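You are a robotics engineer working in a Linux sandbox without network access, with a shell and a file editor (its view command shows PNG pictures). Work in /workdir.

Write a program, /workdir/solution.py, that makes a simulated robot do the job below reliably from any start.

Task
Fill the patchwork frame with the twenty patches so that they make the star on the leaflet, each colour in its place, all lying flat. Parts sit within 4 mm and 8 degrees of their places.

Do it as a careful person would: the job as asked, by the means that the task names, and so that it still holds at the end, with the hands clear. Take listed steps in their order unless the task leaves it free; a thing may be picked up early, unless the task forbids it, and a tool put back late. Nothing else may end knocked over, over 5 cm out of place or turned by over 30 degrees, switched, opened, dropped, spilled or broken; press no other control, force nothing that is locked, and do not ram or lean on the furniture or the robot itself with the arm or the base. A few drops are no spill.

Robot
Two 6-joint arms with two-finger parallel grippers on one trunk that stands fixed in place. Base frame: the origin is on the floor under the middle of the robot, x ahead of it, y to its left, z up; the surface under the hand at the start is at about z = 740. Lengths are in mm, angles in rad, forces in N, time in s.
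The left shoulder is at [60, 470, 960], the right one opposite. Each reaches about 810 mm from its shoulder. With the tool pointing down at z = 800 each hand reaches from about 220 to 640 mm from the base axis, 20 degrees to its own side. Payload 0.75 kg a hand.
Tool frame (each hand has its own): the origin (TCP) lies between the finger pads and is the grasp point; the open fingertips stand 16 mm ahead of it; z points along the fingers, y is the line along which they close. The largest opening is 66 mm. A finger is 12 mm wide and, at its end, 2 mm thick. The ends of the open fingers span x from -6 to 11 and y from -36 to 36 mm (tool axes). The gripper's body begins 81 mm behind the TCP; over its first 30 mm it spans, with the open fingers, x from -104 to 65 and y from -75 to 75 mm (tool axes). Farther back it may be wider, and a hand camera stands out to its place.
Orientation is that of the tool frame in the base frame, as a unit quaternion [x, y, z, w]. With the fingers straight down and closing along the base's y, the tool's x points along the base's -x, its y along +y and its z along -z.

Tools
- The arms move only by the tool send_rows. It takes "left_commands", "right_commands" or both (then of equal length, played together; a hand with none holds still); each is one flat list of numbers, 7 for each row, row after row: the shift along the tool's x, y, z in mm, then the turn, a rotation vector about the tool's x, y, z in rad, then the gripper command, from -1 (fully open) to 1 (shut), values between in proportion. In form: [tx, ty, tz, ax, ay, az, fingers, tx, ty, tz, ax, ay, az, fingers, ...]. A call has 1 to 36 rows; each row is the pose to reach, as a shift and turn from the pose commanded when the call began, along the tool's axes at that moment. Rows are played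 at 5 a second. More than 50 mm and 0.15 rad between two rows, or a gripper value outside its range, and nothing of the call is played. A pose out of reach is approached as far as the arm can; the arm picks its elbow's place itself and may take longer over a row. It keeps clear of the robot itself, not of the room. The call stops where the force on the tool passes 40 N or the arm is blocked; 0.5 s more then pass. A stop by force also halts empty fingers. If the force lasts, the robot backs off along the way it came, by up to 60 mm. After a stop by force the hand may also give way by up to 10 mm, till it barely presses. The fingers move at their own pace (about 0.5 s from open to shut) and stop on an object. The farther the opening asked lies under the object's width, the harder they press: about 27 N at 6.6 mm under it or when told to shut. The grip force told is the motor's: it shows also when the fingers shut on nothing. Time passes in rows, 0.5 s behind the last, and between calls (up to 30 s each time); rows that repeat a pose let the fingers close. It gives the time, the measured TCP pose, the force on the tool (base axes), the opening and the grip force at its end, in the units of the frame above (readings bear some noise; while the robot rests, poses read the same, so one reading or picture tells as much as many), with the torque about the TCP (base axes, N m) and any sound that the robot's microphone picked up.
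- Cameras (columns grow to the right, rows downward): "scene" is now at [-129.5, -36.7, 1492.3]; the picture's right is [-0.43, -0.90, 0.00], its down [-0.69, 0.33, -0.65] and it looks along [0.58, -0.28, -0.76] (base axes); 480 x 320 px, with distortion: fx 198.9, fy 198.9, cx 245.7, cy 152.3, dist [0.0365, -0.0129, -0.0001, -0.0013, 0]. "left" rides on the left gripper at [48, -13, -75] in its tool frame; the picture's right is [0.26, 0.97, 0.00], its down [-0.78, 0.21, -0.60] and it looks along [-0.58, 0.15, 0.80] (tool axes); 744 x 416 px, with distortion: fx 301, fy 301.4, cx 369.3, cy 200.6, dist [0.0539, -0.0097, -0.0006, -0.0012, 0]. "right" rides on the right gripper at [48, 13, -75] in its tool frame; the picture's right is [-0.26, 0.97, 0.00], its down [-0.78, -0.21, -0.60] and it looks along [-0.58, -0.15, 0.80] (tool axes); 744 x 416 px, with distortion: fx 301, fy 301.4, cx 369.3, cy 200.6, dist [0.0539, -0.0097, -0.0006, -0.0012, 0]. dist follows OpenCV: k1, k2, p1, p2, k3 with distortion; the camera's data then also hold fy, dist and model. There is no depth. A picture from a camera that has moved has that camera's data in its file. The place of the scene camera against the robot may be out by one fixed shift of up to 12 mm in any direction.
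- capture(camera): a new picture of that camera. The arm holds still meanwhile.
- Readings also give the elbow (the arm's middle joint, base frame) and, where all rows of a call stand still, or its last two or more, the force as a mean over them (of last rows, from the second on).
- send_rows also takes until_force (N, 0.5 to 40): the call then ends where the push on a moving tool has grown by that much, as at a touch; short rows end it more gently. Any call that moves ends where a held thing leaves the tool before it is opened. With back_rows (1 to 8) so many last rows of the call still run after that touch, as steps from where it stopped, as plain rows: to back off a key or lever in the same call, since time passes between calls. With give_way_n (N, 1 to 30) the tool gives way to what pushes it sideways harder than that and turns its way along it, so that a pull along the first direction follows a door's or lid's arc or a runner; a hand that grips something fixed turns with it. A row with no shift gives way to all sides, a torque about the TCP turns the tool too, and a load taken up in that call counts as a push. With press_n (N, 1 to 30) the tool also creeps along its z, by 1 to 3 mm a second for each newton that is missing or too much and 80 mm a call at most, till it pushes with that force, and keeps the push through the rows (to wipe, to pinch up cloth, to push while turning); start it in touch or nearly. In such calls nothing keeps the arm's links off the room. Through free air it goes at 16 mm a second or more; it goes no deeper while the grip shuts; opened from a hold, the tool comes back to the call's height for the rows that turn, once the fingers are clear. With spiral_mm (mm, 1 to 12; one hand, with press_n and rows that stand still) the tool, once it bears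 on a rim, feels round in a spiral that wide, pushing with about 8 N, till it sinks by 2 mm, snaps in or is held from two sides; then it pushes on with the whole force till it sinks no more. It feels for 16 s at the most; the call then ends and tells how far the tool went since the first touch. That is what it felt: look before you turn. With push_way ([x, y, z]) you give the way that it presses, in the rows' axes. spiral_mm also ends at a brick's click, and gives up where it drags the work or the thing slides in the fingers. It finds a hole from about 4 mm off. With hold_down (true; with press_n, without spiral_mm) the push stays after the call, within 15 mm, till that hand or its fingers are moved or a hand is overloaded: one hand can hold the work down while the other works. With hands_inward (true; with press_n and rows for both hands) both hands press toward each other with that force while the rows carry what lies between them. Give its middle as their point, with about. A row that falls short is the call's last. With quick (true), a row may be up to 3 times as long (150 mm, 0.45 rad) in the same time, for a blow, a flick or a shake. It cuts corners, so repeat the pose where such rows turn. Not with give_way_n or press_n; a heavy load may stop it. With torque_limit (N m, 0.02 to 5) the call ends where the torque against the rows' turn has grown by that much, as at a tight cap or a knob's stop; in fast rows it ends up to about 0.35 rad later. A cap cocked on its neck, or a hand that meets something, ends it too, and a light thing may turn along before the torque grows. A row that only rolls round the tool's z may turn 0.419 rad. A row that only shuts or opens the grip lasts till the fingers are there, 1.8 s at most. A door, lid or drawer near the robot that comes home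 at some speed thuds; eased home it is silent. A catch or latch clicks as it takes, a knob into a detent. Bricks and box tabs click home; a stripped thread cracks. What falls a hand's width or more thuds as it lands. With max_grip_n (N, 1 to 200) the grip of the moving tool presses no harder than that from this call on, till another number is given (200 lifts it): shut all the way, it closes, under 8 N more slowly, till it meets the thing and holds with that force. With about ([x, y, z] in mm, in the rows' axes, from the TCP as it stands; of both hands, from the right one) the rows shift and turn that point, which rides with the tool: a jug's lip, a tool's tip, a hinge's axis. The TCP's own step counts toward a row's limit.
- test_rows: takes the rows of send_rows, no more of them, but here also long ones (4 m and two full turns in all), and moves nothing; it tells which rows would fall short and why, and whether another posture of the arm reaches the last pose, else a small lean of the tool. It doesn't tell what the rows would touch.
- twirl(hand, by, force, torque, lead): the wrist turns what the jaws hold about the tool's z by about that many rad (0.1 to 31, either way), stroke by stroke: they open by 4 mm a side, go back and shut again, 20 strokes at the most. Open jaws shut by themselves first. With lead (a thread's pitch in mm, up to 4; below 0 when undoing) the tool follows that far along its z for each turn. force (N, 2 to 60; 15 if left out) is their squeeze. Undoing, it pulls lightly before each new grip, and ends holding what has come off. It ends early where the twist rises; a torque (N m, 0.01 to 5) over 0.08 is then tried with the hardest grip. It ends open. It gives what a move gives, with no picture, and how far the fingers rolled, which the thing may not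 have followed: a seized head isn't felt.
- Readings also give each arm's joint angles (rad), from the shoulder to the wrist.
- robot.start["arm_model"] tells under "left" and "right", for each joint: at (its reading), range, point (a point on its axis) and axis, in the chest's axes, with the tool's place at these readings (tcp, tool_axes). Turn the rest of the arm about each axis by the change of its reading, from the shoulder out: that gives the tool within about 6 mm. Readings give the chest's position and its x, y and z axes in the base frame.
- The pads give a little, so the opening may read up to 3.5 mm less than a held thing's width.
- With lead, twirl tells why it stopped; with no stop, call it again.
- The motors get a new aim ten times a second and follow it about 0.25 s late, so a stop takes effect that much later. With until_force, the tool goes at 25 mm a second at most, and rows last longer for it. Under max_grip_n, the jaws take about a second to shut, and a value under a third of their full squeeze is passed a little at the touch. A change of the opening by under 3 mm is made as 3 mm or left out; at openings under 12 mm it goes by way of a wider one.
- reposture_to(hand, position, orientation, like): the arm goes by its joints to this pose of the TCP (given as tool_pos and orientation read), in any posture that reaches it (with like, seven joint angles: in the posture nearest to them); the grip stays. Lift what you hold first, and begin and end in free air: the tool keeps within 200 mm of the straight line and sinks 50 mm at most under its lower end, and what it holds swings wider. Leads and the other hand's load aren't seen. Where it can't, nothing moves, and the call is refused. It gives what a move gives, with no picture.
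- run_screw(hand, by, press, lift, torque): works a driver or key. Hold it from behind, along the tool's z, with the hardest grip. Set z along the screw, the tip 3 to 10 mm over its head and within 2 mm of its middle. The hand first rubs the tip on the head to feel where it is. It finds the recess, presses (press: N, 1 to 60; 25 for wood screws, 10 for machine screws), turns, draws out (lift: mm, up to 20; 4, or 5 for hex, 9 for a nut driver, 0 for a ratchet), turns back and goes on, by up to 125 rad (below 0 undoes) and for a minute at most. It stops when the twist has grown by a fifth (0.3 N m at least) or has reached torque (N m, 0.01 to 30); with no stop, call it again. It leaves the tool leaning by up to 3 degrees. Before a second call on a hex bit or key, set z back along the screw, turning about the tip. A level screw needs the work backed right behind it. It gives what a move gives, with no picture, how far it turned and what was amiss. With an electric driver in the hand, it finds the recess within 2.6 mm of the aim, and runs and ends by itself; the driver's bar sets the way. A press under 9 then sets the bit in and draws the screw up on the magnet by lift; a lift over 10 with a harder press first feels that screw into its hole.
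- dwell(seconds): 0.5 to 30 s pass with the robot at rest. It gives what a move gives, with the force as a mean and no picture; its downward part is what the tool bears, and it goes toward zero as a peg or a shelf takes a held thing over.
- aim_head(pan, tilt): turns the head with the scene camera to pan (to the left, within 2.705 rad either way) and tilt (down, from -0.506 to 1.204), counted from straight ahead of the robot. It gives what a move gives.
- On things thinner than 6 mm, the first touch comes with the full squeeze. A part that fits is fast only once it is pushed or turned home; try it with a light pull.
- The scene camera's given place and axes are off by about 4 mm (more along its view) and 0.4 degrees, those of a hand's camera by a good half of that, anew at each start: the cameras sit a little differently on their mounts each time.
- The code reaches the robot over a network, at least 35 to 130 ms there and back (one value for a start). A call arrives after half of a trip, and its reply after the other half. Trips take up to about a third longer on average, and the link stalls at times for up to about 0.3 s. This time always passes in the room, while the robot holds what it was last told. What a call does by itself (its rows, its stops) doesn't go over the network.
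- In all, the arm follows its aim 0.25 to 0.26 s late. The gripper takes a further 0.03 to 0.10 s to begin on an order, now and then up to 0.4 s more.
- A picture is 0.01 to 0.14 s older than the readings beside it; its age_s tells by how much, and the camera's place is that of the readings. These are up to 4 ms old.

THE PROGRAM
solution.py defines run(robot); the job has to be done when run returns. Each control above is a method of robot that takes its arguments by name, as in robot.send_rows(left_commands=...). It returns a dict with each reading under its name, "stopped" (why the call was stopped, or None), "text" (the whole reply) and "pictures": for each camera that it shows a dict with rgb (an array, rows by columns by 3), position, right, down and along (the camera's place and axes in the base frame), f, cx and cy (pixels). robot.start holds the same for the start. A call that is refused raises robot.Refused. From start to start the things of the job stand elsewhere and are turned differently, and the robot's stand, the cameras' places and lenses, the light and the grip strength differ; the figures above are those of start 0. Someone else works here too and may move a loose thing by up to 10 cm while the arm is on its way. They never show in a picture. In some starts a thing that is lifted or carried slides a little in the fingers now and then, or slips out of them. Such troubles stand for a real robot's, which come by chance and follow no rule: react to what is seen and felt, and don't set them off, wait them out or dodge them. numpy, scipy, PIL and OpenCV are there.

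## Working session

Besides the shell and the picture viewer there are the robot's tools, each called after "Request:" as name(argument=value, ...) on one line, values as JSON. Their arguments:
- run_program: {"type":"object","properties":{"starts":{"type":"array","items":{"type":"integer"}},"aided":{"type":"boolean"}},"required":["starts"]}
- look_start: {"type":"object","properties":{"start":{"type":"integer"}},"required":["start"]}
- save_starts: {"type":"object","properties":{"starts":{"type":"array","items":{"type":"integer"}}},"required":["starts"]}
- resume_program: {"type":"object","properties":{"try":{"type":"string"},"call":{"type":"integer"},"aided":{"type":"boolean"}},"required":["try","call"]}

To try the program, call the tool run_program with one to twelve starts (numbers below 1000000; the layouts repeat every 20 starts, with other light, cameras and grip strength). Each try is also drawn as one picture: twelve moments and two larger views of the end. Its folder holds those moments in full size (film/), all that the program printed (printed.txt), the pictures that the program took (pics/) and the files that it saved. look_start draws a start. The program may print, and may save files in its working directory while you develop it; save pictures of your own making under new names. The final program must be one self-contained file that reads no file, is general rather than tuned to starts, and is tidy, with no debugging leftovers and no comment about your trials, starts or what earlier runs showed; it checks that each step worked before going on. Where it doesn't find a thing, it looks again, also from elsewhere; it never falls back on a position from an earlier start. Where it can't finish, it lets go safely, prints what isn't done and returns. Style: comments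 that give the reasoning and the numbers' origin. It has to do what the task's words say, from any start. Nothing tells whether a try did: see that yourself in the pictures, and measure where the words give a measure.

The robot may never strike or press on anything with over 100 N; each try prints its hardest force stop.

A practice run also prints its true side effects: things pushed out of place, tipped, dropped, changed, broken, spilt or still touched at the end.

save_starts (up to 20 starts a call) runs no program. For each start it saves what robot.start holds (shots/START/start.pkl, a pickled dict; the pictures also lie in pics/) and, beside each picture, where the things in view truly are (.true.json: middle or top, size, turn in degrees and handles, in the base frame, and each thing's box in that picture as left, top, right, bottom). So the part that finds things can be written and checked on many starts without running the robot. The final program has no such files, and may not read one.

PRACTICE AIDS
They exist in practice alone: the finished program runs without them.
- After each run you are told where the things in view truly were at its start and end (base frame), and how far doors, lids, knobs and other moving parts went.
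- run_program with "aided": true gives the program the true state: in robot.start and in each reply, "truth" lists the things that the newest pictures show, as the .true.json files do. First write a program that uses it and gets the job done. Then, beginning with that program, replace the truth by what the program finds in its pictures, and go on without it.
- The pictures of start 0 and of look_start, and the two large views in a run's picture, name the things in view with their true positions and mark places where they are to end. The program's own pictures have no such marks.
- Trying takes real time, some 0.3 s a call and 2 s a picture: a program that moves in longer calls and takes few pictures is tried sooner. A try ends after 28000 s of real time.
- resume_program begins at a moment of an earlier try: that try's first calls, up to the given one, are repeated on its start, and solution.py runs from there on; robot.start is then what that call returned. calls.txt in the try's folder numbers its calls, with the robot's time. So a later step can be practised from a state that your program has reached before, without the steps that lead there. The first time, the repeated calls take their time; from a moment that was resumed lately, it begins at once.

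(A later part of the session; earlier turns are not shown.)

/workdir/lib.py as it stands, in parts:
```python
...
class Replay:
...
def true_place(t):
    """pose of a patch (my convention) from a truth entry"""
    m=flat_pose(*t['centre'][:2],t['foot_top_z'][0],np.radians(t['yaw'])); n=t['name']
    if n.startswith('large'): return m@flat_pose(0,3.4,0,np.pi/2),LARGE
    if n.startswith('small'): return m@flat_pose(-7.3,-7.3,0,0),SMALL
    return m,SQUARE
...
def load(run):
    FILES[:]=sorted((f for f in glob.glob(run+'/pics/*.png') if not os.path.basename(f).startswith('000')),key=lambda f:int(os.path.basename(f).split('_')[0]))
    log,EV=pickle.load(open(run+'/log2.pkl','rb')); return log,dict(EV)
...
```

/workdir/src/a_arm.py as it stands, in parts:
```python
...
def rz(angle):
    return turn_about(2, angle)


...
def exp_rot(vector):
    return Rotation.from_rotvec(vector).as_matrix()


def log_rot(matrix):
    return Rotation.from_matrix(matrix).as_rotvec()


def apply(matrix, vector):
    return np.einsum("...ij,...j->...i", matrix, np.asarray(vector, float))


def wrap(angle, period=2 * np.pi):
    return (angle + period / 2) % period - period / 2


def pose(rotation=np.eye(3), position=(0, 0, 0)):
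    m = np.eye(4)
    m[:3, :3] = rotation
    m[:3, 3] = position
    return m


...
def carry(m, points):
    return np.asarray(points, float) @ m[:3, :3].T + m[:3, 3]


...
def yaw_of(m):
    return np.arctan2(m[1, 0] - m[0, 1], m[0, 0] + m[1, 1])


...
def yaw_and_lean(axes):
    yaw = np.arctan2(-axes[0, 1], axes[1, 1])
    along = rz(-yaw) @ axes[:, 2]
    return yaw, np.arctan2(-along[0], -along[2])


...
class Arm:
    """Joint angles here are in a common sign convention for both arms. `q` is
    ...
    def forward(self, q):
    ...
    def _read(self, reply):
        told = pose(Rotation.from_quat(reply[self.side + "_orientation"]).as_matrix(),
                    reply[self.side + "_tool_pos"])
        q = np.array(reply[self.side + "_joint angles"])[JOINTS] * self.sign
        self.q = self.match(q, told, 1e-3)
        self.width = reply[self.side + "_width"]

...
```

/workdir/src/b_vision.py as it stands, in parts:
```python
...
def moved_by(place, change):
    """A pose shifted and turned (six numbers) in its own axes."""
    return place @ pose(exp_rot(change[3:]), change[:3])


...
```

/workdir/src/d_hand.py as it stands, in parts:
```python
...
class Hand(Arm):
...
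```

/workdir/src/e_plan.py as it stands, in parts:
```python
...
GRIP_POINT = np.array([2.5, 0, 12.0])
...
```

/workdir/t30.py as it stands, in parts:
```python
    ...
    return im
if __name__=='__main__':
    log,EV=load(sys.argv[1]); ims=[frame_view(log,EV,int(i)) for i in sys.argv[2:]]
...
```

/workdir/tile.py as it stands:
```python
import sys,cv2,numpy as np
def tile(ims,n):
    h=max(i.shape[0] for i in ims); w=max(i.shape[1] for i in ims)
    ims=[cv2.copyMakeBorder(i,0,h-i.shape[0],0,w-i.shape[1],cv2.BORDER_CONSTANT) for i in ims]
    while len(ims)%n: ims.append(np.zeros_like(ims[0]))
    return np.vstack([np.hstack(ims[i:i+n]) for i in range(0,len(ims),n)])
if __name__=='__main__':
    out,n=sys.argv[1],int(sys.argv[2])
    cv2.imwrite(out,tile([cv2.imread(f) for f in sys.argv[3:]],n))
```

```bash
cd /workdir && export OMP_NUM_THREADS=1 OPENBLAS_NUM_THREADS=1 && cat > t34.py <<'E'
from lib import *
def run_cal(D,extra,verbose=False):
    R=Replay(D['start']); H=[Arm(R,s) for s in ('right','left')]
    groups,heights,ref=D['calls']; S=[s for g in groups for s in g]; thing=np.repeat(np.arange(len(groups)),[len(g) for g in groups])
    owner=np.array([s['hand'] for s in S]); q,seen,wh=(np.array([s[k] for s in S]) for k in ('q','seen','whiten'))
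    guess=np.array([(*r[:2,3],z,yaw_of(r)) for r,z in zip(ref,heights)])
    sig=dict(off=[.03]*3+[.05]*3,mount=[2.5]*3+[.005]*3); sig.update(extra); names=list(sig); own=np.concatenate([sig[k] for k in names]); cuts=np.cumsum([len(sig[k]) for k in names])[:-1]
    sigma=np.r_[own,own,np.tile([50,50,.4,.3],len(groups))]; n=len(own)
    def cam(h,x,q):
        P=dict(zip(names,np.split(x,cuts))); qq=q+P['off']
        if 'gain' in P: qq=qq+P['gain']*(q-np.array([0,.6,1.3,0,1.2,0]))
        if 'sag' in P:
            t2=np.sin(q[:,1])*.3+np.sin(q[:,1]+q[:,2])*.25; t3=np.sin(q[:,1]+q[:,2])*.25
            qq=qq.copy(); qq[:,1]+=P['sag'][0]*(t2-.4)/.4; qq[:,2]+=P['sag'][1]*(t3-.25)/.25
        s=(h.upper.copy(),h.fore,h.hand)
        if 'len' in P: h.upper=h.upper+[P['len'][0],0,P['len'][1]]; h.fore=h.fore+P['len'][2]; h.hand=h.hand+P['len'][3]
        m=h.forward(qq); h.upper,h.fore,h.hand=s
        if 'base' in P: m=pose(position=h.shoulder)@pose(exp_rot([*P['base'][3:5],0]),P['base'][:3])@pose(position=-h.shoulder)@m
        return m@moved_by(h.given_mount,P['mount'])
    def misses(x):
        x=x*sigma; places=(guess+x[2*n:].reshape(-1,4))[thing]; found=np.empty_like(seen)
        for i,h in enumerate(H): found[owner==i]=cam(h,x[i*n:i*n+n],q[owner==i])@seen[owner==i]
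        back=np.swapaxes(found[:,:3,:3],1,2)
        return apply(wh,np.c_[apply(back,places[:,:3]-found[:,:3,3]),log_rot(back@rz(places[:,3]))])
    x=np.zeros(len(sigma))
    for loss in ('soft_l1','cauchy'): r=least_squares(lambda x:np.r_[misses(x).ravel(),x],x,loss=loss,f_scale=2,ftol=1e-4,max_nfev=30); x=r.x
    X=x*sigma; fr=guess[0]+X[2*n:2*n+4]; W=[]
    for w in D['work']:
        m=cam(H[w['hand']],X[w['hand']*n:w['hand']*n+n],w['q'][None])[0]@w['seen']
        if w['true']: W.append((w['hand'],*(m[:3,3]-w['true']),*m[:2,2]*1e3))
    W=np.array(W); mf=misses(x)[thing==0]
    return dict(cost=r.cost,frame=fr,W=W,rms=np.sqrt((mf**2).mean()),X=[dict(zip(names,np.split(X[i*n:i*n+n],cuts))) for i in (0,1)],n=len(S))
if __name__=='__main__':
  V={'none':{},'base':dict(base=[2,2,2,.004,.004]),'len':dict(len=[1.5]*4),'gain':dict(gain=[.005]*6),'sag':dict(sag=[.01,.01])}
  for f in sorted(glob.glob('cal_017_*.pkl')):
    D=pickle.load(open(f,'rb')); print(f)
    for k,e in V.items():
        r=run_cal(D,e); W=r['W']
        print('  %-5s cost %.0f rms %.2f z %.1f work mean'%(k,r['cost'],r['rms'],r['frame'][2]),W[:,1:].mean(0).round(1),'sd',W[:,1:].std(0).round(2),*[np.round(x[k]*(1 if k in('len',) else np.array([1,1,1,1e3,1e3]) if k=='base' else 1e3),1) for x in r['X'] if k!='none'],flush=True)
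E
time python3 t34.py | cut -c1-210
```

```text
cal_017_start0.pkl
  none  cost 298 rms 1.10 z 746.8 work mean [ 1.4 -1.1 -0.9 -1.7 -1. ] sd [0.28 0.28 0.38 3.07 3.06]
  base  cost 279 rms 0.90 z 747.1 work mean [ 0.6 -1.9 -0.5 -2.2 -1.9] sd [0.22 0.22 0.39 3.16 2.99] [-0.1 -1.8  0.3 -0.2  1.5] [ 0.1  1.9  0.2  0.9 -2.1]
  len   cost 286 rms 0.98 z 746.9 work mean [-0.2  0.3 -0.8 -2.3 -1.4] sd [0.27 0.27 0.39 3.12 3.08] [-0.1 -0.5 -0.2 -0.6] [-0.3 -1.8 -1.4 -0.6]
  gain  cost 288 rms 1.02 z 747.0 work mean [ 0.2 -1.2 -0.6 -1.5 -0.8] sd [0.26 0.24 0.38 3.16 3.21] [ 2.4 -0.1 -1.5 -0.6  0.3 -0.1] [ 1.7 -1.3 -3.2  0.2 -2.1  0.7]
  sag   cost 296 rms 1.10 z 746.8 work mean [ 0.9 -1.1 -0.8 -1.8 -1. ] sd [0.29 0.28 0.38 3.11 3.11] [-0.4  5.3] [1. 4.]
cal_017_start14.pkl
  none  cost 215 rms 1.94 z 747.7 work mean [ 1.7 -0.9 -0.4 -3.  -0.8] sd [0.34 0.42 0.37 1.49 3.67]
  base  cost 201 rms 1.86 z 747.8 work mean [ 1.3 -1.2 -0.2 -2.  -1.8] sd [0.35 0.43 0.37 1.49 3.57] [-0.  -0.6  0.4  0.4  2.6] [0.  0.7 0.  7.6 2.6]
  len   cost 215 rms 1.94 z 747.7 work mean [ 1.6 -0.9 -0.3 -3.1 -0.9] sd [0.34 0.43 0.37 1.49 3.68] [-0.  -0.1 -0.1  0.1] [-0.  -0.3  0.  -0.3]
  gain  cost 203 rms 1.89 z 747.8 work mean [ 1.6 -0.7 -0.3 -2.8 -0.8] sd [0.38 0.43 0.36 1.48 3.63] [ 2.3  2.   1.3 -1.1  0.5  0.3] [ 5.1  1.8  0.1 -3.6 -0.9  0.3]
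  sag   cost 215 rms 1.94 z 747.7 work mean [ 1.7 -0.9 -0.3 -3.1 -0.9] sd [0.34 0.42 0.37 1.48 3.67] [-0.3  1.4] [ 1.  -5.1]
cal_017_start17.pkl
  none  cost 301 rms 1.80 z 747.5 work mean [-2.9 -1.4 -0.5 -7.3 -1.2] sd [0.38 0.46 0.37 3.25 3.1 ]
  base  cost 256 rms 1.47 z 747.8 work mean [-4.4 -1.7 -0.1 -1.4 -3.6] sd [0.37 0.48 0.41 2.49 2.71] [ 0.1 -0.8  0.4 -0.1 12.8] [-0.1  0.8  0.6  4.9  4.5]
  len   cost 292 rms 1.81 z 747.6 work mean [-2.4 -1.1 -0.3 -7.3 -1.2] sd [0.31 0.46 0.43 3.27 3.1 ] [-0.  -0.6  1.1  1. ] [-0.   0.1  0.1 -0.1]
  gain  cost 284 rms 1.80 z 747.7 work mean [-2.3 -1.  -0.1 -7.7 -1.7] sd [0.39 0.45 0.41 3.52 2.98] [ 2.7 -0.6  1.2 -0.2 -1.1 -0.2] [ 2.9  3.4  2.2 -0.8  1.2  0.4]
  sag   cost 292 rms 1.85 z 747.6 work mean [-2.3 -0.9 -0.2 -7.9 -1.6] sd [0.3  0.45 0.42 3.33 2.93] [-4.5 -0.6] [ 0.6 -2.1]
cal_017_start18.pkl
  none  cost 306 rms 1.40 z 747.6 work mean [ 4.7  2.8 -0.5 -4.9 -0.3] sd [0.24 0.28 0.22 1.77 3.2 ]
  base  cost 271 rms 1.12 z 747.5 work mean [ 4.1  2.6 -0.4  0.1 -1.8] sd [0.24 0.22 0.22 1.84 2.9 ] [-0.   0.4  0.9  1.9  7.2] [ 0.1 -0.4  1.3  1.6 -3.5]
  len   cost 300 rms 1.33 z 747.5 work mean [ 5.1  3.  -0.7 -4.6 -0.1] sd [0.21 0.25 0.27 1.67 3.14] [-0.  -0.2  0.8 -0.1] [ 0.   0.3 -0.2 -0.7]
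  gain  cost 297 rms 1.32 z 747.6 work mean [ 4.7  2.6 -0.5 -4.4 -0.2] sd [0.22 0.29 0.25 1.71 3.04] [ 1.7 -1.9 -0.5 -1.4  1.2  0.3] [-2.7  1.6  1.3 -0.3  0.9  0.2]
  sag   cost 303 rms 1.35 z 747.5 work mean [ 5.   3.2 -0.6 -5.1 -0.3] sd [0.22 0.27 0.24 1.72 3.08] [-2.7  1.6] [ 2.1 -1.9]
cal_017_start19.pkl
  none  cost 247 rms 0.88 z 748.0 work mean [-5.8 -2.1 -0.  -1.7 -2. ] sd [0.39 0.46 0.34 3.77 3.06]
  base  cost 223 rms 0.72 z 747.9 work mean [-5.8 -1.9 -0.1 -0.9 -2.5] sd [0.39 0.47 0.33 2.86 3.29] [ 0.2  0.4  0.3 -0.8  2.9] [-0.1 -0.4  2.6  5.4 -2.8]
  len   cost 232 rms 0.80 z 748.0 work mean [-5.3 -2.1 -0.1 -1.4 -1.7] sd [0.41 0.48 0.29 3.61 3.07] [ 0.   0.5  0.  -0.2] [ 0.2  1.5 -0.8  0.4]
  gain  cost 230 rms 0.81 z 748.1 work mean [-5.8 -1.  -0.1 -1.5 -2.2] sd [0.37 0.48 0.28 4.07 3.2 ] [ 0.5  2.1  2.6  1.8  0.7 -0.2] [3.4 6.3 1.5 0.9 0.9 0.2]
  sag   cost 237 rms 0.83 z 748.0 work mean [-6.  -1.6 -0.1 -1.6 -1.9] sd [0.38 0.46 0.27 3.78 3.1 ] [ 0.5 -3.3] [ 6.2 -5.1]
cal_017_start2.pkl
  none  cost 262 rms 0.99 z 748.2 work mean [-2.7 -3.1  0.3 -1.1 -2.6] sd [0.47 0.54 0.3  2.47 3.5 ]
  base  cost 226 rms 0.73 z 747.8 work mean [-2.9 -3.2 -0.  -1.7 -2. ] sd [0.46 0.53 0.26 2.79 3.2 ] [-0.1 -0.2  1.  -1.  -0.2] [ 0.1  0.2  2.   5.5 -5.3]
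  len   cost 255 rms 0.98 z 748.1 work mean [-3.6 -3.3  0.3 -1.5 -3.1] sd [0.45 0.53 0.29 2.46 3.54] [-0.1 -0.6 -0.4  0.5] [ 0.1  0.4 -0.8 -0.2]
  gain  cost 249 rms 0.95 z 748.1 work mean [-3.8 -3.   0.1 -1.1 -2.5] sd [0.47 0.53 0.3  2.7  3.4 ] [ 0.6  1.9 -0.5 -1.6  0.3  0.3] [1.9 3.2 0.6 1.7 1.9 0.2]
  sag   cost 254 rms 0.97 z 748.1 work mean [-3.3 -2.9  0.2 -1.  -2.7] sd [0.5  0.53 0.31 2.65 3.51] [ 2.8 -1.3] [ 4.2 -2.8]
cal_017_start3.pkl
  none  cost 275 rms 0.76 z 747.6 work mean [ 3.7  5.8 -0.3 -1.5 -1.4] sd [0.4  0.36 0.52 3.23 2.49]
  base  cost 261 rms 0.74 z 747.6 work mean [ 3.2  5.7 -0.4  0.6 -2.2] sd [0.4  0.41 0.59 3.46 2.45] [ 0.1 -0.1  1.9  2.3  4.5] [-0.   0.1  0.1  1.4  0.1]
  len   cost 274 rms 0.78 z 747.6 work mean [ 4.   5.3 -0.4 -1.3 -1.6] sd [0.42 0.36 0.49 3.25 2.59] [-0.  -0.1  0.1 -0.1] [0.2 0.5 0.3 0.5]
  gain  cost 270 rms 0.74 z 747.7 work mean [ 3.8  5.2 -0.3 -1.6 -1.2] sd [0.4  0.39 0.41 3.12 2.52] [ 1.3  0.1  0.4 -0.8  1.8 -0.2] [-0.   3.2  2.9 -0.   1.   0. ]
  sag   cost 274 rms 0.78 z 747.6 work mean [ 3.8  5.7 -0.3 -1.5 -1.6] sd [0.41 0.35 0.47 3.23 2.54] [-1.1  0. ] [ 1.3 -6.7]
cal_017_start4.pkl
  none  cost 314 rms 12.15 z 747.8 work mean [-1.7 -4.4 -0.1 -1.6 -4.4] sd [0.36 0.32 0.31 2.25 2.39]
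  base  cost 305 rms 12.18 z 747.6 work mean [-1.8 -4.7 -0.3 -0.5 -3.7] sd [0.36 0.32 0.3  2.22 2.35] [-0.1  0.4  1.5 -1.6  2. ] [ 0.1 -0.3  1.6  2.8 -2.3]
  len   cost 309 rms 12.14 z 747.8 work mean [-1.1 -3.7 -0.3 -0.7 -3.9] sd [0.36 0.32 0.28 2.25 2.44] [0.1 1.  0.2 0.6] [-0.   0.4 -0.5 -0.2]
  gain  cost 307 rms 12.14 z 747.8 work mean [-2.1 -4.5 -0.3 -0.3 -3.8] sd [0.38 0.32 0.28 2.33 2.49] [2.6 3.4 1.8 0.9 1.5 0.4] [0.7 2.2 1.  2.  2.  0.1]
  sag   cost 312 rms 12.14 z 747.8 work mean [-1.9 -4.3 -0.2 -1.3 -4.2] sd [0.37 0.3  0.29 2.27 2.42] [ 1.8 -3.1] [ 2.5 -1.5]
cal_017_start5.pkl
  none  cost 398 rms 1.86 z 746.0 work mean [ 8.5 -2.  -2.1 -5.8 -2. ] sd [0.36 0.6  0.22 2.27 5.92]
  base  cost 333 rms 1.13 z 747.4 work mean [ 6.4 -2.6 -0.6 -0.9 -1.9] sd [0.27 0.41 0.25 2.37 2.94] [ 0.1 -2.1  0.8  0.5 12.7] [-0.1  2.2  0.2 -1.4  7.3]
  len   cost 384 rms 1.78 z 746.1 work mean [ 7.3 -1.9 -1.8 -7.7 -1.5] sd [0.34 0.44 0.28 2.25 4.66] [-0.3 -1.6  0.3 -0.3] [-0.1 -1.1 -0.5  0.6]
  gain  cost 387 rms 1.79 z 746.2 work mean [ 8.  -1.8 -1.6 -6.  -2.3] sd [0.35 0.57 0.28 2.55 5.31] [ 2.2 -4.4 -2.9  0.5 -1.9 -0.1] [ 2.3 -1.5 -0.7  2.   2.4  0.7]
  sag   cost 393 rms 1.90 z 746.0 work mean [ 8.7 -1.8 -2.  -6.3 -2.3] sd [0.35 0.63 0.24 2.21 5.71] [-5.   6.7] [-1.2  3.2]
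cal_017_start6.pkl
  none  cost 254 rms 1.80 z 747.4 work mean [ 3.6 -2.3 -0.3  2.3 -3.3] sd [0.5  0.25 0.39 2.64 2.75]
  base  cost 219 rms 1.61 z 747.4 work mean [ 3.4 -1.3 -0.4  0.1 -2. ] sd [0.48 0.21 0.33 2.63 2.8 ] [ 0.1  0.1  0.8  0.1 -5.8] [-0.1 -0.1  2.3  1.4 11. ]
  len   cost 243 rms 1.78 z 747.3 work mean [ 3.5 -4.3 -0.1  1.6 -3.8] sd [0.5  0.23 0.33 2.54 2.71] [-0.1 -0.5 -1.1 -0.2] [ 0.1  1.2  1.  -0.3]
  gain  cost 241 rms 1.77 z 747.5 work mean [ 3.6 -2.1 -0.3  1.6 -3.7] sd [0.5  0.25 0.32 2.57 2.74] [-2.8  1.   0.  -0.2  1.4  0. ] [3.8 2.6 2.5 0.9 1.3 0.5]
  sag   cost 249 rms 1.78 z 747.5 work mean [ 3.5 -2.9 -0.2  2.3 -3.3] sd [0.5  0.23 0.31 2.61 2.74] [2.9 1. ] [-0.4 -5.2]
real	0m42.749s
user	0m42.521s
sys	0m0.216s
```

```bash
cd /workdir && export OMP_NUM_THREADS=1 OPENBLAS_NUM_THREADS=1 && cat > t35.py <<'E'
from t34 import *
V={'none':{},'tilt':dict(base=[1e-3,1e-3,1e-3,.008,.008]),'shift':dict(base=[2,2,2,1e-6,1e-6]),'base':dict(base=[2,2,2,.008,.008]),'base1':dict(base=[1,1,1,.008,.008]),'b+len':dict(base=[2,2,2,.008,.008],len=[1]*4),'b+gain':dict(base=[2,2,2,.008,.008],gain=[.003]*6),'b+sag':dict(base=[2,2,2,.008,.008],sag=[.005]*2)}
DS=[pickle.load(open(f,'rb')) for f in sorted(glob.glob('cal_017_*.pkl'))]
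for k,e in V.items():
    R=[run_cal(D,e) for D in DS]
    print('%-6s cost %.0f'%(k,np.mean([r['cost'] for r in R])),'z',np.array([r['frame'][2]-748 for r in R]).round(1),'work z rms %.2f'%np.sqrt(np.mean([r['W'][:,3].mean()**2 for r in R])),'tilt',np.sqrt(np.mean([r['W'][:,4:].mean(0)**2 for r in R],0)).round(1),'sd',np.mean([r['W'][:,1:].std(0) for r in R],0).round(2),flush=True)
E
time python3 t35.py | cut -c1-210
```

```text
none   cost 287 z [-1.2 -0.3 -0.5 -0.4  0.   0.2 -0.4 -0.2 -2.  -0.6] work z rms 0.77 tilt [3.7 2.2] sd [0.37 0.4  0.34 2.62 3.32]
tilt   cost 263 z [-1.4 -0.3 -0.4 -0.4 -0.1 -0.1 -0.5 -0.3 -1.2 -0.5] work z rms 0.54 tilt [1.4 2.5] sd [0.36 0.39 0.35 2.5  3.11]
shift  cost 278 z [-0.9 -0.2 -0.2 -0.6 -0.1  0.1 -0.4 -0.3 -1.5 -0.6] work z rms 0.59 tilt [4.7 2.2] sd [0.35 0.37 0.34 2.7  3.06]
base   cost 256 z [-0.9 -0.2 -0.2 -0.5 -0.1 -0.2 -0.4 -0.4 -0.6 -0.6] work z rms 0.36 tilt [1.2 2.4] sd [0.36 0.37 0.35 2.53 2.92]
base1  cost 257 z [-1.  -0.2 -0.3 -0.5 -0.1 -0.2 -0.4 -0.4 -0.7 -0.6] work z rms 0.37 tilt [1.2 2.4] sd [0.35 0.37 0.35 2.52 2.93]
b+len  cost 253 z [-0.9 -0.2 -0.2 -0.5 -0.  -0.2 -0.3 -0.4 -0.8 -0.6] work z rms 0.37 tilt [1.2 2.4] sd [0.36 0.38 0.33 2.53 2.95]
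b+gain cost 251 z [-0.9 -0.2 -0.2 -0.5 -0.  -0.2 -0.3 -0.4 -0.8 -0.6] work z rms 0.40 tilt [1.2 2.4] sd [0.36 0.38 0.32 2.54 2.93]
b+sag  cost 255 z [-0.9 -0.2 -0.2 -0.5 -0.1 -0.2 -0.4 -0.4 -0.6 -0.6] work z rms 0.35 tilt [1.2 2.5] sd [0.36 0.37 0.34 2.54 2.94]
real	1m13.808s
user	1m13.219s
sys	0m0.576s
```

```bash
cd /workdir && cat > t36.py <<'E'
import re,sys,numpy as np
for run in sys.argv[1:]:
    L=open(run+'/dev.txt').read().split('\n'); n=0; out=[]
    for l in L:
        if 'picked' in l: n=0
        m=re.search(r'refit (\w+) held (\w+) (\d\.\d+)/(\d+) d\[(.*)\]',l)
        if m:
            n+=1; d=np.array([float(x) for x in m[5].split()])
            if m[2]=='False' or (n>1 and (np.linalg.norm(d[:3])>1.5 or abs(d[5])>2)) or np.linalg.norm(d[:3])>3.5 or abs(d[5])>6: out.append('%s #%d %s %s %s/%s %s'%(l.split()[0],n,m[1],m[2],m[3],m[4],d))
        m=re.search(r'refit (\w+)  (\w+) (\d\.\d+)/(\d+) d\[(.*)\]',l)
        if 'HUNT' in l or 'FRAME' in l or 'PULL' in l: out.append(' '.join(l.split()[:7]))
    if out: print(run[5:],'; '.join(out))
E
python3 t36.py runs/014_* runs/015_* runs/017_* | cut -c1-400
```

```text
014_start1 204 430 HUNT cream [335.3 -75.8] (200,
014_start3 205 448 HUNT cream [ 566.2 -230.1]; 258 545 HUNT cream [503.4 -28.4] (200,; 414 #2 pink False 0.55/17 [ 2.2 -1.8  0.1 -0.  -0.  -0.3]
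014_start4 101 238 HUNT green [403.8 182.1] (50,; 598 #2 yellow True 0.89/43 [-1.   1.1 -0.3 -0.1  0.1 -2.6]
014_start5 108 #1 green True 0.93/44 [ 0.1 -0.3  0.1  0.1 -0.3  8. ]; 247 527 HUNT cream [427.9 -54.8] (200,
014_start6 254 564 HUNT cream [310.5 -40.3] (50,
015_start1 191 417 HUNT cream [512. 218.3] (50,
015_start10 412 #2 pink True 0.87/13 [-0.5  0.1 -0.3  0.   0.   2.6]; 531 #2 yellow True 1.00/42 [ 0.1 -0.1 -1.2  0.2 -0.1 -2.6]
015_start11 151 364 HUNT green [350.1 -39.6] (50,; 425 #2 pink True 0.82/31 [-0.2 -0.4  0.1 -0.  -0.1  2.4]
015_start12 209 #2 cream True 1.00/8 [-0.1  0.9  0.  -0.  -0.1 -2.8]; 274 #2 cream True 1.00/30 [-0.2 -0.2 -0.5 -0.2 -0.  -2.1]; 404 #2 pink False 0.43/12 [-2.8 -1.3 -0.3  0.1  0.  -2.9]; 412 858 HUNT pink [ 310.5 -139.8]; 507 #1 pink False 0.54/19 [-0.3  0.2 -0.1  0.1  0.  -0.4]; 632 #2 yellow True 0.78/40 [ 1.2 -0.1 -0.6 -0.1 -0.1 -3.7]
015_start14 210 #2 cream True 1.00/4 [-0.1  0.7 -0.1 -0.  -0.   2.4]
015_start15 105 #2 green True 0.88/45 [ 0.   0.4 -0.3  0.3  0.1 -2.3]; 430 #2 pink True 0.97/29 [ 0.1  0.1  0.4 -0.1 -0.  -2.2]
015_start16 116 #2 green True 0.80/31 [ 1.1  0.4 -0.1  0.1 -0.  -4. ]; 361 #2 pink True 0.93/28 [ 0.4  0.4  0.2  0.   0.1 -2.1]; 370 744 HUNT blue [ 435.7 -412.4]; 499 #2 yellow True 0.95/45 [-0.1 -0.2 -0.2  0.   0.2 -5.9]
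015_start5 564 1120 HUNT yellow [335.4 205.1] (50,; 610 1204 FRAME AGAIN 0.30/9 d[ 1.3
015_start7 174 #2 cream True 0.91/5 [-0.1  0.7  0.  -0.  -0.   2.8]
015_start8 160 #2 green True 1.00/41 [-0.  -0.2 -2.  -0.1  0.3 -2.9]; 181 #2 cream True 1.00/19 [-0.4 -0.2 -0.5  0.1  0.2  3.4]
015_start9 122 287 HUNT green [362.5 291. ]; 224 #2 cream True 1.00/31 [ 0.   0.3 -0.1  0.3 -0.  -6.6]; 267 #2 cream True 1.00/6 [-0.5  0.2  0.1 -0.  -0.  -3.7]; 399 #2 pink True 0.91/29 [-0.2  0.1 -0.1 -0.1  0.   2.4]
017_start14 150 354 HUNT green [538.8 9.6] (50,; 184 #2 green True 0.96/46 [-0.2 -0.1  0.2 -0.   0.1  8.8]; 455 #2 blue True 0.98/47 [-0.2  0.3  0.2  0.3  0.  -8.9]; 582 #2 red True 0.96/44 [ 0.  -0.1 -0.7  0.1 -0.1  2.3]; 610 #3 red True 0.84/41 [ 0.1  0.2 -0.4  0.   0.  -7.4]
017_start17 522 #2 red True 0.95/48 [ 0.   0.1 -0.5  0.1  0.1 -7. ]
017_start18 85 236 HUNT green [ 457.7 -361.5]
017_start19 542 #2 red True 0.96/43 [ 0.3 -0.2 -0.7  0.1  0.1 -2.6]; 565 #2 yellow True 0.97/41 [ 0.1 -0.3 -0.6  0.1 -0.1  2.8]
017_start5 194 #2 cream True 0.94/8 [-0.   0.1  0.4  0.1 -0.1  5.6]; 300 #2 pink True 0.95/35 [ 0.1 -0.2 -0.1  0.1 -0.1  9.1]; 905 1667 HUNT red [408.2 -38.9] (50,
017_start6 233 #2 cream True 1.00/7 [-0.1 -0.1 -0.2 -0.1  0.   5.9]; 527 #2 blue True 0.98/48 [-0.5  0.6 -0.6  0.2  0.2 -2.4]; 551 #2 yellow True 0.89/44 [-0.1 -0.3  0.3 -0.1  0.1  4.9]
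```

```bash
cd /workdir && awk '$1>=488 && $1<=520' runs/017_start4/dev.txt | cut -c1-150; awk '$1>=104 && $1<=158' runs/017_start14/dev.txt | cut -c1-150 | grep -v "refit\|frame" | head -40
```

```text
 490  1026    refit pink  True 0.99/88 d[-0.  -0.1  0.4  0.1  0.   0.1]
 492  1030       nudge [-0.4 -0.3 12.8] -> [-0.1 -0.3 -0.5] 0.2 False
 493  1031    picked width 10.9 [ 1.6  0.  29.2]
 495  1033    refit pink held True 0.94/50 d[-0.2 -0.7  0.1 -0.1 -0.1  0.7]
 499  1044       nudge [ 1.  -1.3  3.8] -> [ 1.3 -2.   3.8] 0.0
 500  1046       nudge [ 1.3 -2.   3.8] -> [ 1.3 -2.1  3.8] 0.0
 501  1048       nudge [ 1.3 -2.1  3.8] -> [ 1.  -1.9  3.7] 0.2
 501  1048 !! put_down Setback('something is in the way of a patch')
 501  1048 RECOVER width 10.9
 506  1056       nudge [-0.9 -0.9  3.1] -> [-0.  -1.9  3.3] -0.1
 507  1058       nudge [-0.  -1.9  3.3] -> [ 0.1 -1.9  3.3] -0.0
 508  1059       nudge [ 0.1 -1.9  3.3] -> [ 0.6 -2.6  3.1] 0.2
 508  1059 !! put_down Setback('something is in the way of a patch')
 508  1059 RECOVER width 10.9
 513  1068       nudge [-0.6  0.8  3. ] -> [ 0.5 -0.1  2.9] -0.1
 516  1071    refit pink  True 0.98/85 d[-0.3 -0.9  0.6  0.1  0.1 -3.7]
 516  1071 == MOVE left pink [349.9 119.2 744.6 -26.3] -> spot [ 330.   -60.   740.  -127.5] grip -98 lean 8 cost 4.1
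 519  1080    refit pink  True 0.92/72 d[ 0.   0.6  0.5 -0.1 -0.1 -0.6]
 106   269       nudge [ 0.  -1.  12.4] -> [-1.  -1.  -3.3] -0.2 False
 107   271       nudge [-1.  -1.  -3.3] -> [-1.3 -1.3 -5.3] -0.1 False
 108   272       nudge [-1.3 -1.3 -5.3] -> [-2.8 -1.7 -6. ] -0.1 False
 109   274       nudge [-2.8 -1.7 -6. ] -> [-1.5 -1.3 -3.9] -0.1 False
 110   275       nudge [-1.5 -1.3 -3.9] -> [-1.3 -1.3 -4.3] -0.1 False
 111   277       nudge [-1.3 -1.3 -4.3] -> [-0.5 -0.6  0. ] 0.2 False
 112   278 !! take Setback('the fingers missed the knob')
 112   278 RECOVER width 0.0
 115   283 == MOVE left green [419.3 140.6 744.    2.7] -> spot [ 290. -100.  740.   60.] grip 30 lean 15 cost 4.1
 120   298       nudge [-0.4  1.1  9.6] -> [-0.6 -0.1 -0.3] -0.0 False
 121   299    picked width 11.0 [-2.1  0.  30.1]
 126   308       nudge [-0.6  2.7 -0.3] -> [ 0.4 -0.1  1.2] 0.0
 129   312 == MOVE right green [ 291.3 -100.7  739.3   60.2] -> cell 5 [ 380.9 -143.8  747.8   96.1] grip -0 lean -0 cost 0.0
 134   326       nudge [-1.5 -2.3 -1.8] -> [-0.3  0.7 -2.1] 0.2 True
 135   327       nudge [-0.3  0.7  9.9] -> [-0.4 -0.7 -0. ] 0.2 False
 136   329    picked width 10.9 [ 1.7  0.  29.6]
 142   337       nudge [-0.2 -1.9  3.6] -> [-0.9  0.6 -0.8] 0.1 False
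 143   339       nudge [-0.9  0.6 14.7] -> [ 0.8 -0.1  0.4] 0.1
 144   341       nudge [ 4.4 -3.   1.9] -> [ 0.3 -0.4 -0.9] 0.2 False
 147   344    LAID off packed [ 0.6 -1.5 -0.1] 0.0 deg
 147   344 == MOVE right green [538.8   9.6 743.1  18.4] -> cell 10 [ 393.8 -264.   747.5 -173.9] grip -142 lean 25 cost 3.5
 150   354 HUNT green [538.8   9.6] (50, 140)
 155   368 hunt True
 155   368 !! confirm Setback('a green patch is not where it was')
 155   368 RECOVER width 65.8
 158   372 == MOVE left green [493.2 140.7 744.    0.1] -> spot [ 290. -100.  740.    0.] grip 90 lean 15 cost 4.2
```

```bash
cd /workdir && export OMP_NUM_THREADS=1 OPENBLAS_NUM_THREADS=1 && awk '$1>=96 && $1<=107' runs/017_start14/dev.txt | cut -c1-150; python3 - <<'E'
from lib import *
log,EV=load('runs/017_start14')
prev=None
for i in range(80,160):
    t=log[i][2].get('truth')
    if t:
        s=[(x['centre'],x['yaw'],x['tilt']) for x in t if x['name'].startswith('square') and x['centre'][1]>-60 ]
        if s!=prev: print(i,s); prev=s
for i in range(103,113): r=log[i][2]; print(i,log[i][0],r.get('right_tool_pos'),r.get('right_force'),r.get('right_width'))
log,EV=load('runs/017_start4'); T=EV[min(EV)]['table']; print([(t[:2,3],np.degrees(yaw_of(t))) for t in T['trays']])
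E
```

```text
  96   248       nudge [-3.  -3.2  1.9] -> [-0.4 -0.7 -0.6] -0.1 False
  97   250       nudge [-0.4 -0.7 -0.6] -> [ 0.1  1.1 -0.9] -0.3 True
  98   251       nudge [ 0.1  1.1 -0.9] -> [-0.7 -0.1 -0.7] -0.3 True
 101   255    frame 0.92/132 d[-0.2 -0.3  0.  -0.  -0.1 -0. ]
 101   255    refit green  True 0.98/76 d[ 0.   0.1 -0.4 -0.1  0.  -0.1]
 101   255    LAID off packed [-0.5 -0.8 -0.5] -0.1 deg
 101   255 == MOVE right green [538.6   9.6 744.   18.4] -> cell 5 [ 380.9 -143.8  747.8 -173.9] grip -142 lean 25 cost 3.5
 104   265    refit green  True 0.99/59 d[ 0.2 -0.1 -0.9 -0.  -0.1 -0.1]
 106   269       nudge [ 0.  -1.  12.4] -> [-1.  -1.  -3.3] -0.2 False
 107   271       nudge [-1.  -1.  -3.3] -> [-1.3 -1.3 -5.3] -0.1 False
80 [([492.0, 141.0, 755.0], 90.0, 0), ([418.0, -11.0, 755.0], 174.0, 0), ([418.0, 141.0, 755.0], -87.0, 0)]
120 [([492.0, 141.0, 755.0], 90.0, 0), ([418.0, -11.0, 755.0], 174.0, 0), ([417.0, 141.0, 755.0], -87.0, 0)]
121 [([492.0, 141.0, 755.0], 90.0, 0), ([418.0, -11.0, 755.0], 174.0, 0), ([418.0, 141.0, 755.0], -87.0, 1)]
122 [([492.0, 141.0, 755.0], 90.0, 0), ([418.0, -11.0, 755.0], 174.0, 0), ([419.0, 140.0, 792.0], -87.0, 1)]
123 [([492.0, 141.0, 755.0], 90.0, 0), ([418.0, -11.0, 755.0], 174.0, 0), ([419.0, 140.0, 792.0], -88.0, 1)]
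124 [([492.0, 141.0, 755.0], 90.0, 0), ([418.0, -11.0, 755.0], 174.0, 0)]
103 send_rows [532.0, -0.0, 808.8] [-1.1, -0.4, -1.4] 22.9
104 capture None None None
105 send_rows [533.2, 1.7, 783.9] [-4.6, -4.9, 0.3] 22.9
106 send_rows [532.2, 1.7, 768.2] [1.8, 1.4, -0.3] 22.9
107 send_rows [531.9, 1.4, 766.2] [5.1, 5.3, -0.9] 22.9
108 send_rows [530.4, 1.0, 765.5] [-2.1, -0.5, -1.4] 22.9
109 send_rows [531.6, 1.4, 767.5] [2.1, 1.3, -1.5] 22.9
110 send_rows [531.8, 1.4, 767.1] [0.7, 0.5, -0.4] 22.9
111 send_rows [532.6, 2.0, 771.4] [3.2, 2.4, -0.1] 22.9
112 send_rows [532.8, 2.4, 771.2] [1.8, 1.1, -0.1] 0.0
[(array([ 460., -405.]), np.float64(2.0)), (array([440., 110.]), np.float64(-1.0))]
```

```bash
cd /workdir && export OMP_NUM_THREADS=1 OPENBLAS_NUM_THREADS=1 && awk '$1>=484 && $1<=490' runs/017_start4/dev.txt | grep MOVE | cut -c1-150; python3 - <<'E'
from lib import *
log,EV=load('runs/017_start4')
for i in range(496,514):
    r=log[i][2]; 
    if 'left_force' in r: print(i,r.get('left_tool_pos'),r.get('left_force'),[ (x['centre'],x['tilt']) for x in r['truth'] if x['centre'][2]>0 and abs(x['centre'][0]-r['left_tool_pos'][0])<25 and abs(x['centre'][1]-r['left_tool_pos'][1])<25])
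D=pickle.load(open('runs/017_start4/drives.pkl','rb'))
for d in D:
    if 496<=d[0]<=514: print(d[0],'want',((d[5][-1]-d[2])*1e3).round(0)[:3],'moved',((d[6]-d[2])*1e3).round(1)[:3],'band',(d[3][1]*1e3).round(1),(d[3][2]*1e3).round(1))
E
```

```text
 487  1017 == MOVE left pink [ 334.7  189.   744.  -175.9] -> spot [270.  -40.  740.   -7.5] grip 98 lean -0 cost 3.8
496 [280.7, -16.7, 811.2] [-3.8, 6.2, 1.8] [([288.0, -15.0, 790.0], 0)]
497 [273.5, -32.3, 811.2] [-0.6, 3.5, 0.4] [([281.0, -29.0, 790.0], 0)]
498 [272.4, -36.3, 771.8] [-0.8, 3.3, 2.1] [([280.0, -32.0, 751.0], 1)]
499 [272.7, -36.9, 771.7] [-0.5, 3.1, 4.0] [([281.0, -33.0, 751.0], 0)]
500 [272.7, -37.0, 771.7] [1.0, -1.7, 5.9] [([281.0, -33.0, 751.0], 0)]
501 [272.5, -36.8, 771.6] [-1.1, 3.9, 2.2] [([280.0, -33.0, 751.0], 0)]
502 [272.5, -36.7, 771.7] [-1.9, 3.4, 2.7] [([280.0, -33.0, 751.0], 0)]
503 [271.5, -33.9, 802.6] [-0.8, 2.1, -0.9] [([279.0, -30.0, 782.0], 1)]
504 [329.9, 65.2, 811.8] [-1.2, 2.2, -0.7] [([338.0, 67.0, 791.0], 0)]
505 [330.7, 63.8, 775.2] [-1.9, 2.4, 1.3] [([339.0, 65.0, 755.0], 0)]
506 [331.4, 62.9, 775.4] [-1.7, 2.2, 3.5] [([340.0, 65.0, 755.0], 1)]
507 [331.5, 62.8, 775.4] [-2.9, 3.0, 4.0] [([340.0, 65.0, 755.0], 1)]
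508 [331.9, 62.1, 775.2] [-1.1, 1.2, 4.7] [([340.0, 64.0, 755.0], 1)]
509 [332.0, 62.1, 775.2] [-2.0, 0.5, 4.4] [([341.0, 64.0, 755.0], 1)]
510 [333.9, 61.1, 806.9] [1.5, -2.9, -1.2] [([342.0, 62.0, 786.0], 1)]
511 [353.0, 124.8, 813.8] [1.5, -1.2, -0.2] [([361.0, 126.0, 793.0], 0)]
512 [350.8, 125.3, 775.2] [0.2, 0.4, 4.6] [([359.0, 127.0, 755.0], 0)]
513 [351.8, 124.5, 775.0] [-1.2, 0.4, 7.8] [([360.0, 126.0, 755.0], 0)]
497 want [-377.  446. -836.] moved [-371.9  450.  -837.5] band [18.4 11.1] [8.5 7.6]
498 want [-5. 64. 21.] moved [-3.6 63.7 15.8] band [21.3 10.8] [7.6 7.5]
499 want [0. 7. 0.] moved [ 0.5  2.  -3.8] band [21.  10.8] [5.1 8.8]
500 want [0. 7. 0.] moved [ 0.4 -0.4  0.8] band [19.4 10.9] [5.1 8.8]
501 want [0. 7. 0.] moved [ 1.   1.7 -3.1] band [17.7 11.1] [5.1 8.8]
503 want [  0. -59. -17.] moved [ -0.4 -48.1 -15.8] band [16.6 11.2] [5.1 8.8]
504 want [ 193. -227.  397.] moved [ 190.5 -227.1  402.4] band [20.8 14.2] [5.4 9. ]
505 want [ 3. 72. 10.] moved [ 0.5 69.  11.4] band [20.9 14.2] [8.9 8.4]
506 want [0. 6. 0.] moved [-0.5 -0.4  0. ] band [19.6 14.7] [9.4 8.4]
507 want [0. 7. 0.] moved [-1.   0.5 -0.9] band [17.7 15.6] [9.4 8.4]
508 want [0. 7. 0.] moved [-1.3  1.4 -1.9] band [16.3 16.1] [9.4 8.4]
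510 want [  0. -63. -13.] moved [  0.4 -54.6 -19.5] band [15.4 16.4] [9.4 8.4]
511 want [ 115. -118.  195.] moved [ 116.2 -119.   195. ] band [17.8 17.8] [6.4 6.7]
512 want [-1. 80. 15.] moved [-1.2 76.5 16.5] band [17.2 17.7] [6.1 6.8]
513 want [0. 7. 0.] moved [ 0.6  0.8 -0.7] band [15.9 18.2] [6.7 6.7]
```

```bash
cd /workdir && export OMP_NUM_THREADS=1 OPENBLAS_NUM_THREADS=1 && cat > t37.py <<'E'
# true in-hand motion: tool (calibrated) vs true patch, for each carry
from lib import *
for run in sys.argv[1:]:
    log,EV=load(run); R=Replay(log[0][2]); cal=EV[min(EV)]['cal']; H={s:Hand(R,s) for s in cal}
    for s,h in H.items(): h.offset=cal[s][0]
    out=[]; ref=None
    for i,(n,kw,r) in enumerate(log):
        if n!='send_rows' or not r.get('truth'): continue
        side='left' if 'left_commands' in kw else 'right'; h=H[side]; h._read(r)
        if not 8<h.width<15: ref=None; continue
        T=h.tool; near=[x for x in r['truth'] if 'frame' not in x['name'] and np.linalg.norm(np.array(x['centre'])-carry(T,[2.5,0,18]))<22]
        if len(near)!=1: continue
        x=near[0]; m,_=true_place(x); g=(m[:3,3]-carry(T,GRIP_POINT)); yaw=np.degrees(wrap(yaw_of(m)-yaw_and_lean(T[:3,:3])[0])); cur=np.r_[g,yaw,x['tilt']]
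        if ref is not None:
            d=cur-ref; d[3]=wrap(d[3],360)
            if abs(d[2])>1.9 or abs(d[3])>3.5 or np.linalg.norm(d[:2])>2.5: out.append('%d %s z%d'%(i,np.round(d).astype(int),x['foot_top_z'][0]))
        ref=cur
    print(run[5:],'; '.join(out))
E
python3 t37.py runs/017_* runs/015_* | cut -c1-330
```

```text
017_start0 125 [ 2  2 -1  0  0] z785; 162 [3 4 1 0 0] z783
017_start14 182 [1 1 0 9 1] z785; 241 [ 3 -1  1  0  0] z783; 453 [ 1  0  0 -9  0] z781; 606 [-1  0  0 -7 -1] z758
017_start17 89 [-4  1  0  1  1] z785; 373 [-5 -1  1 -1 -1] z782; 519 [-1  2  0 -8  1] z781
017_start18 100 [4 0 0 0 0] z785; 143 [-4  3 -2  1  0] z785; 175 [-2  2 -2  0  1] z786; 207 [3 1 1 0 0] z784; 227 [2 2 1 0 0] z784; 247 [-2  2 -1 -1  0] z785; 308 [3 1 1 0 0] z781; 351 [ 4 -1  0  0  1] z776; 391 [-3 -1 -2  0  0] z786; 458 [-3 -1 -3  0  2] z789; 479 [-3 -2 -1  1  1] z791; 543 [ 3 -1  0  0  1] z779
017_start19 132 [ 2 -1 -2  0  0] z783; 199 [-5  1  0  0  1] z780; 303 [-4 -1  0  1  1] z781; 323 [-2  1 -1  0  1] z779; 406 [ 3  0 -1 -2  0] z778; 461 [ 2  1  0  1 -1] z792; 500 [-4  0 -1  0  1] z779; 540 [-4 -1 -1 -2  1] z776
017_start2 184 [ 2  3  0 -1  0] z782; 248 [ 2 -2 -1  1  0] z788
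017_start3 130 [-3 -1  0  0  1] z781; 146 [-3  3  0  1  0] z786; 162 [-2 -3 -1  0  0] z786; 203 [-1  4  0  0  0] z786; 314 [ 4 -1  2 -1 -1] z784; 354 [ 2 -3  1 -1  0] z781; 378 [-3 -2 -1  0  1] z778; 458 [ 3 -1  0  0  0] z781; 477 [ 2 -2  0  0  1] z781
017_start4 316 [ 1  1 -2 -2  1] z780; 337 [-3  0  0  0  0] z782; 441 [ 1 -3  0  1  0] z782; 442 [ 2  2  1 -1  0] z784; 496 [ 0  0 -3 -3 -2] z779; 602 [-3 -1 -1  1  0] z780
017_start5 108 [-1 -2  2  1  0] z785; 166 [ 4  0 -3 -1  0] z780; 191 [-4 -2  3  5  0] z786; 297 [-4 -1  3 10  1] z786; 363 [-4 -1  2  0  0] z783; 401 [-4  3  1 -1  0] z780; 436 [ 2  2 -2  0  0] z784; 459 [-3  1  1  0  1] z782; 478 [-4  1  2  0  1] z783; 525 [3 0 1 0 0] z783
017_start6 168 [ 3 -3  1  0  0] z785; 184 [2 5 2 0 0] z785; 210 [-4  1 -1  0  0] z785; 231 [-3  0 -1  6  0] z787; 392 [-3  1  0  0 -1] z782; 412 [1 3 1 0 0] z780; 467 [1 3 1 0 1] z781; 481 [3 2 0 0 0] z785; 525 [ 2  2 -3 -2 -1] z782; 568 [-2  0 -2 -3  1] z778; 628 [3 1 1 0 0] z785
015_start1 151 [3 0 0 0 1] z780; 253 [ 3 -1  1  0 -1] z781; 495 [ 2 -2  0  1  0] z783
015_start10 89 [-5  1  0  0  0] z782; 155 [ 6  0 -1  0 -1] z787; 180 [10  3 -2  0  1] z789; 201 [-6 -2  0  0  0] z783; 218 [-5 -4  1  0  0] z785; 241 [ 7 -1  0  1  1] z789; 315 [ 6  3 -1  0 -1] z785; 371 [-2  0  1  0  0] z784; 429 [-4  0  0 -1 -1] z783; 453 [ 9 -1 -2  0 -1] z785; 472 [5 1 0 1 0] z786; 494 [-4  1  0  0  0] z783; 
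015_start11 94 [-3  1 -1  0  1] z783; 204 [ 1  1 -3 -1  1] z785; 347 [ 1  0 -2  0  0] z786; 404 [ 0 -1 -2  0  1] z779; 494 [ 0  1  2 -1  0] z787; 532 [-3  1 -1  0  0] z784
015_start12 86 [-3 -1  0  0 -1] z784; 206 [-1  1  0 -5 -1] z784; 231 [-3 -4  0  0 -1] z785; 360 [-3  0  0  0  0] z782; 402 [ -4   1   0 -16   0] z783; 447 [-5 -1  0  0 -1] z778; 549 [ 0 -3 -1  0  1] z782; 600 [-5 -1  0  0  0] z781
015_start13 482 [2 2 0 0 0] z781
015_start14 342 [ 0  0 -2 -2  2] z771; 423 [ 0 -1  2  0 -1] z783
015_start15 86 [ 4 -1  0  1  0] z783; 139 [-4 -2  1 -1  0] z786; 174 [-5 -2  0  0  0] z787; 196 [ 3  1 -1  0  0] z781; 214 [ 3 -1  0  0  0] z783; 239 [-2  2 -1  0  1] z783; 338 [ 3 -1 -1  1  0] z781; 357 [ 3 -1  0  0  0] z784; 374 [ 5 -1  1  0  0] z784; 428 [-6 -3  0 -2 -1] z786; 446 [ 3 -1 -1  0  1] z780; 464 [ 3 -1  0 -1  1] z
015_start16 114 [-2  0 -3 -5 -1] z778; 478 [-1  0  2 -1 -1] z786
015_start5 114 [-1 -2  1  0  0] z784; 171 [ 3 -1 -2  0  0] z781; 190 [-6 -1  3  1 -1] z786; 324 [-3 -1  3  1 -1] z784; 348 [-2  2  2 -1  0] z784; 366 [-4  0  2  0 -1] z785; 461 [ 4  1 -1 -1  0] z780; 484 [-4  0  1  0  0] z780; 529 [-4  1  2 -1 -1] z781; 579 [ 1  2  3  0 -1] z785
015_start7 87 [-5 -2 -1  0 -1] z786; 130 [8 5 2 0 0] z787; 151 [7 3 1 0 1] z787; 172 [-3  0 -1  1  0] z782; 193 [-6 -3  0  0  1] z788; 219 [ 5  0  1  0 -1] z789; 278 [-7  0  0  0  1] z780; 300 [-4  3 -1  0  0] z779; 339 [-6  0  0  0  0] z782; 377 [-3  4  0  0  1] z780; 401 [4 4 1 0 0] z783; 402 [ 4  0  1  0 -1] z787; 421 [7 0 1 
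015_start8 93 [-5  3  0  0  0] z785; 157 [-5  2 -2 -3 -1] z778; 179 [ 2  1 -3  2  2] z783; 197 [ 4  1  1  0 -1] z781; 248 [-2  4  0  0  1] z785; 314 [-3  1  1  0  0] z781; 354 [ 6 -1  0  0  0] z783; 395 [ 3  0  1 -1  1] z781; 416 [-7  0 -1  0  1] z782; 437 [ 4  2 -1  0  0] z780; 500 [-4  1  1  0  0] z785
015_start9 221 [ 2 -1  1  0  0] z783; 222 [ 1  0 -1 -6  0] z782; 443 [-2 -3  0  0  1] z779; 466 [1 2 0 0 0] z779
```

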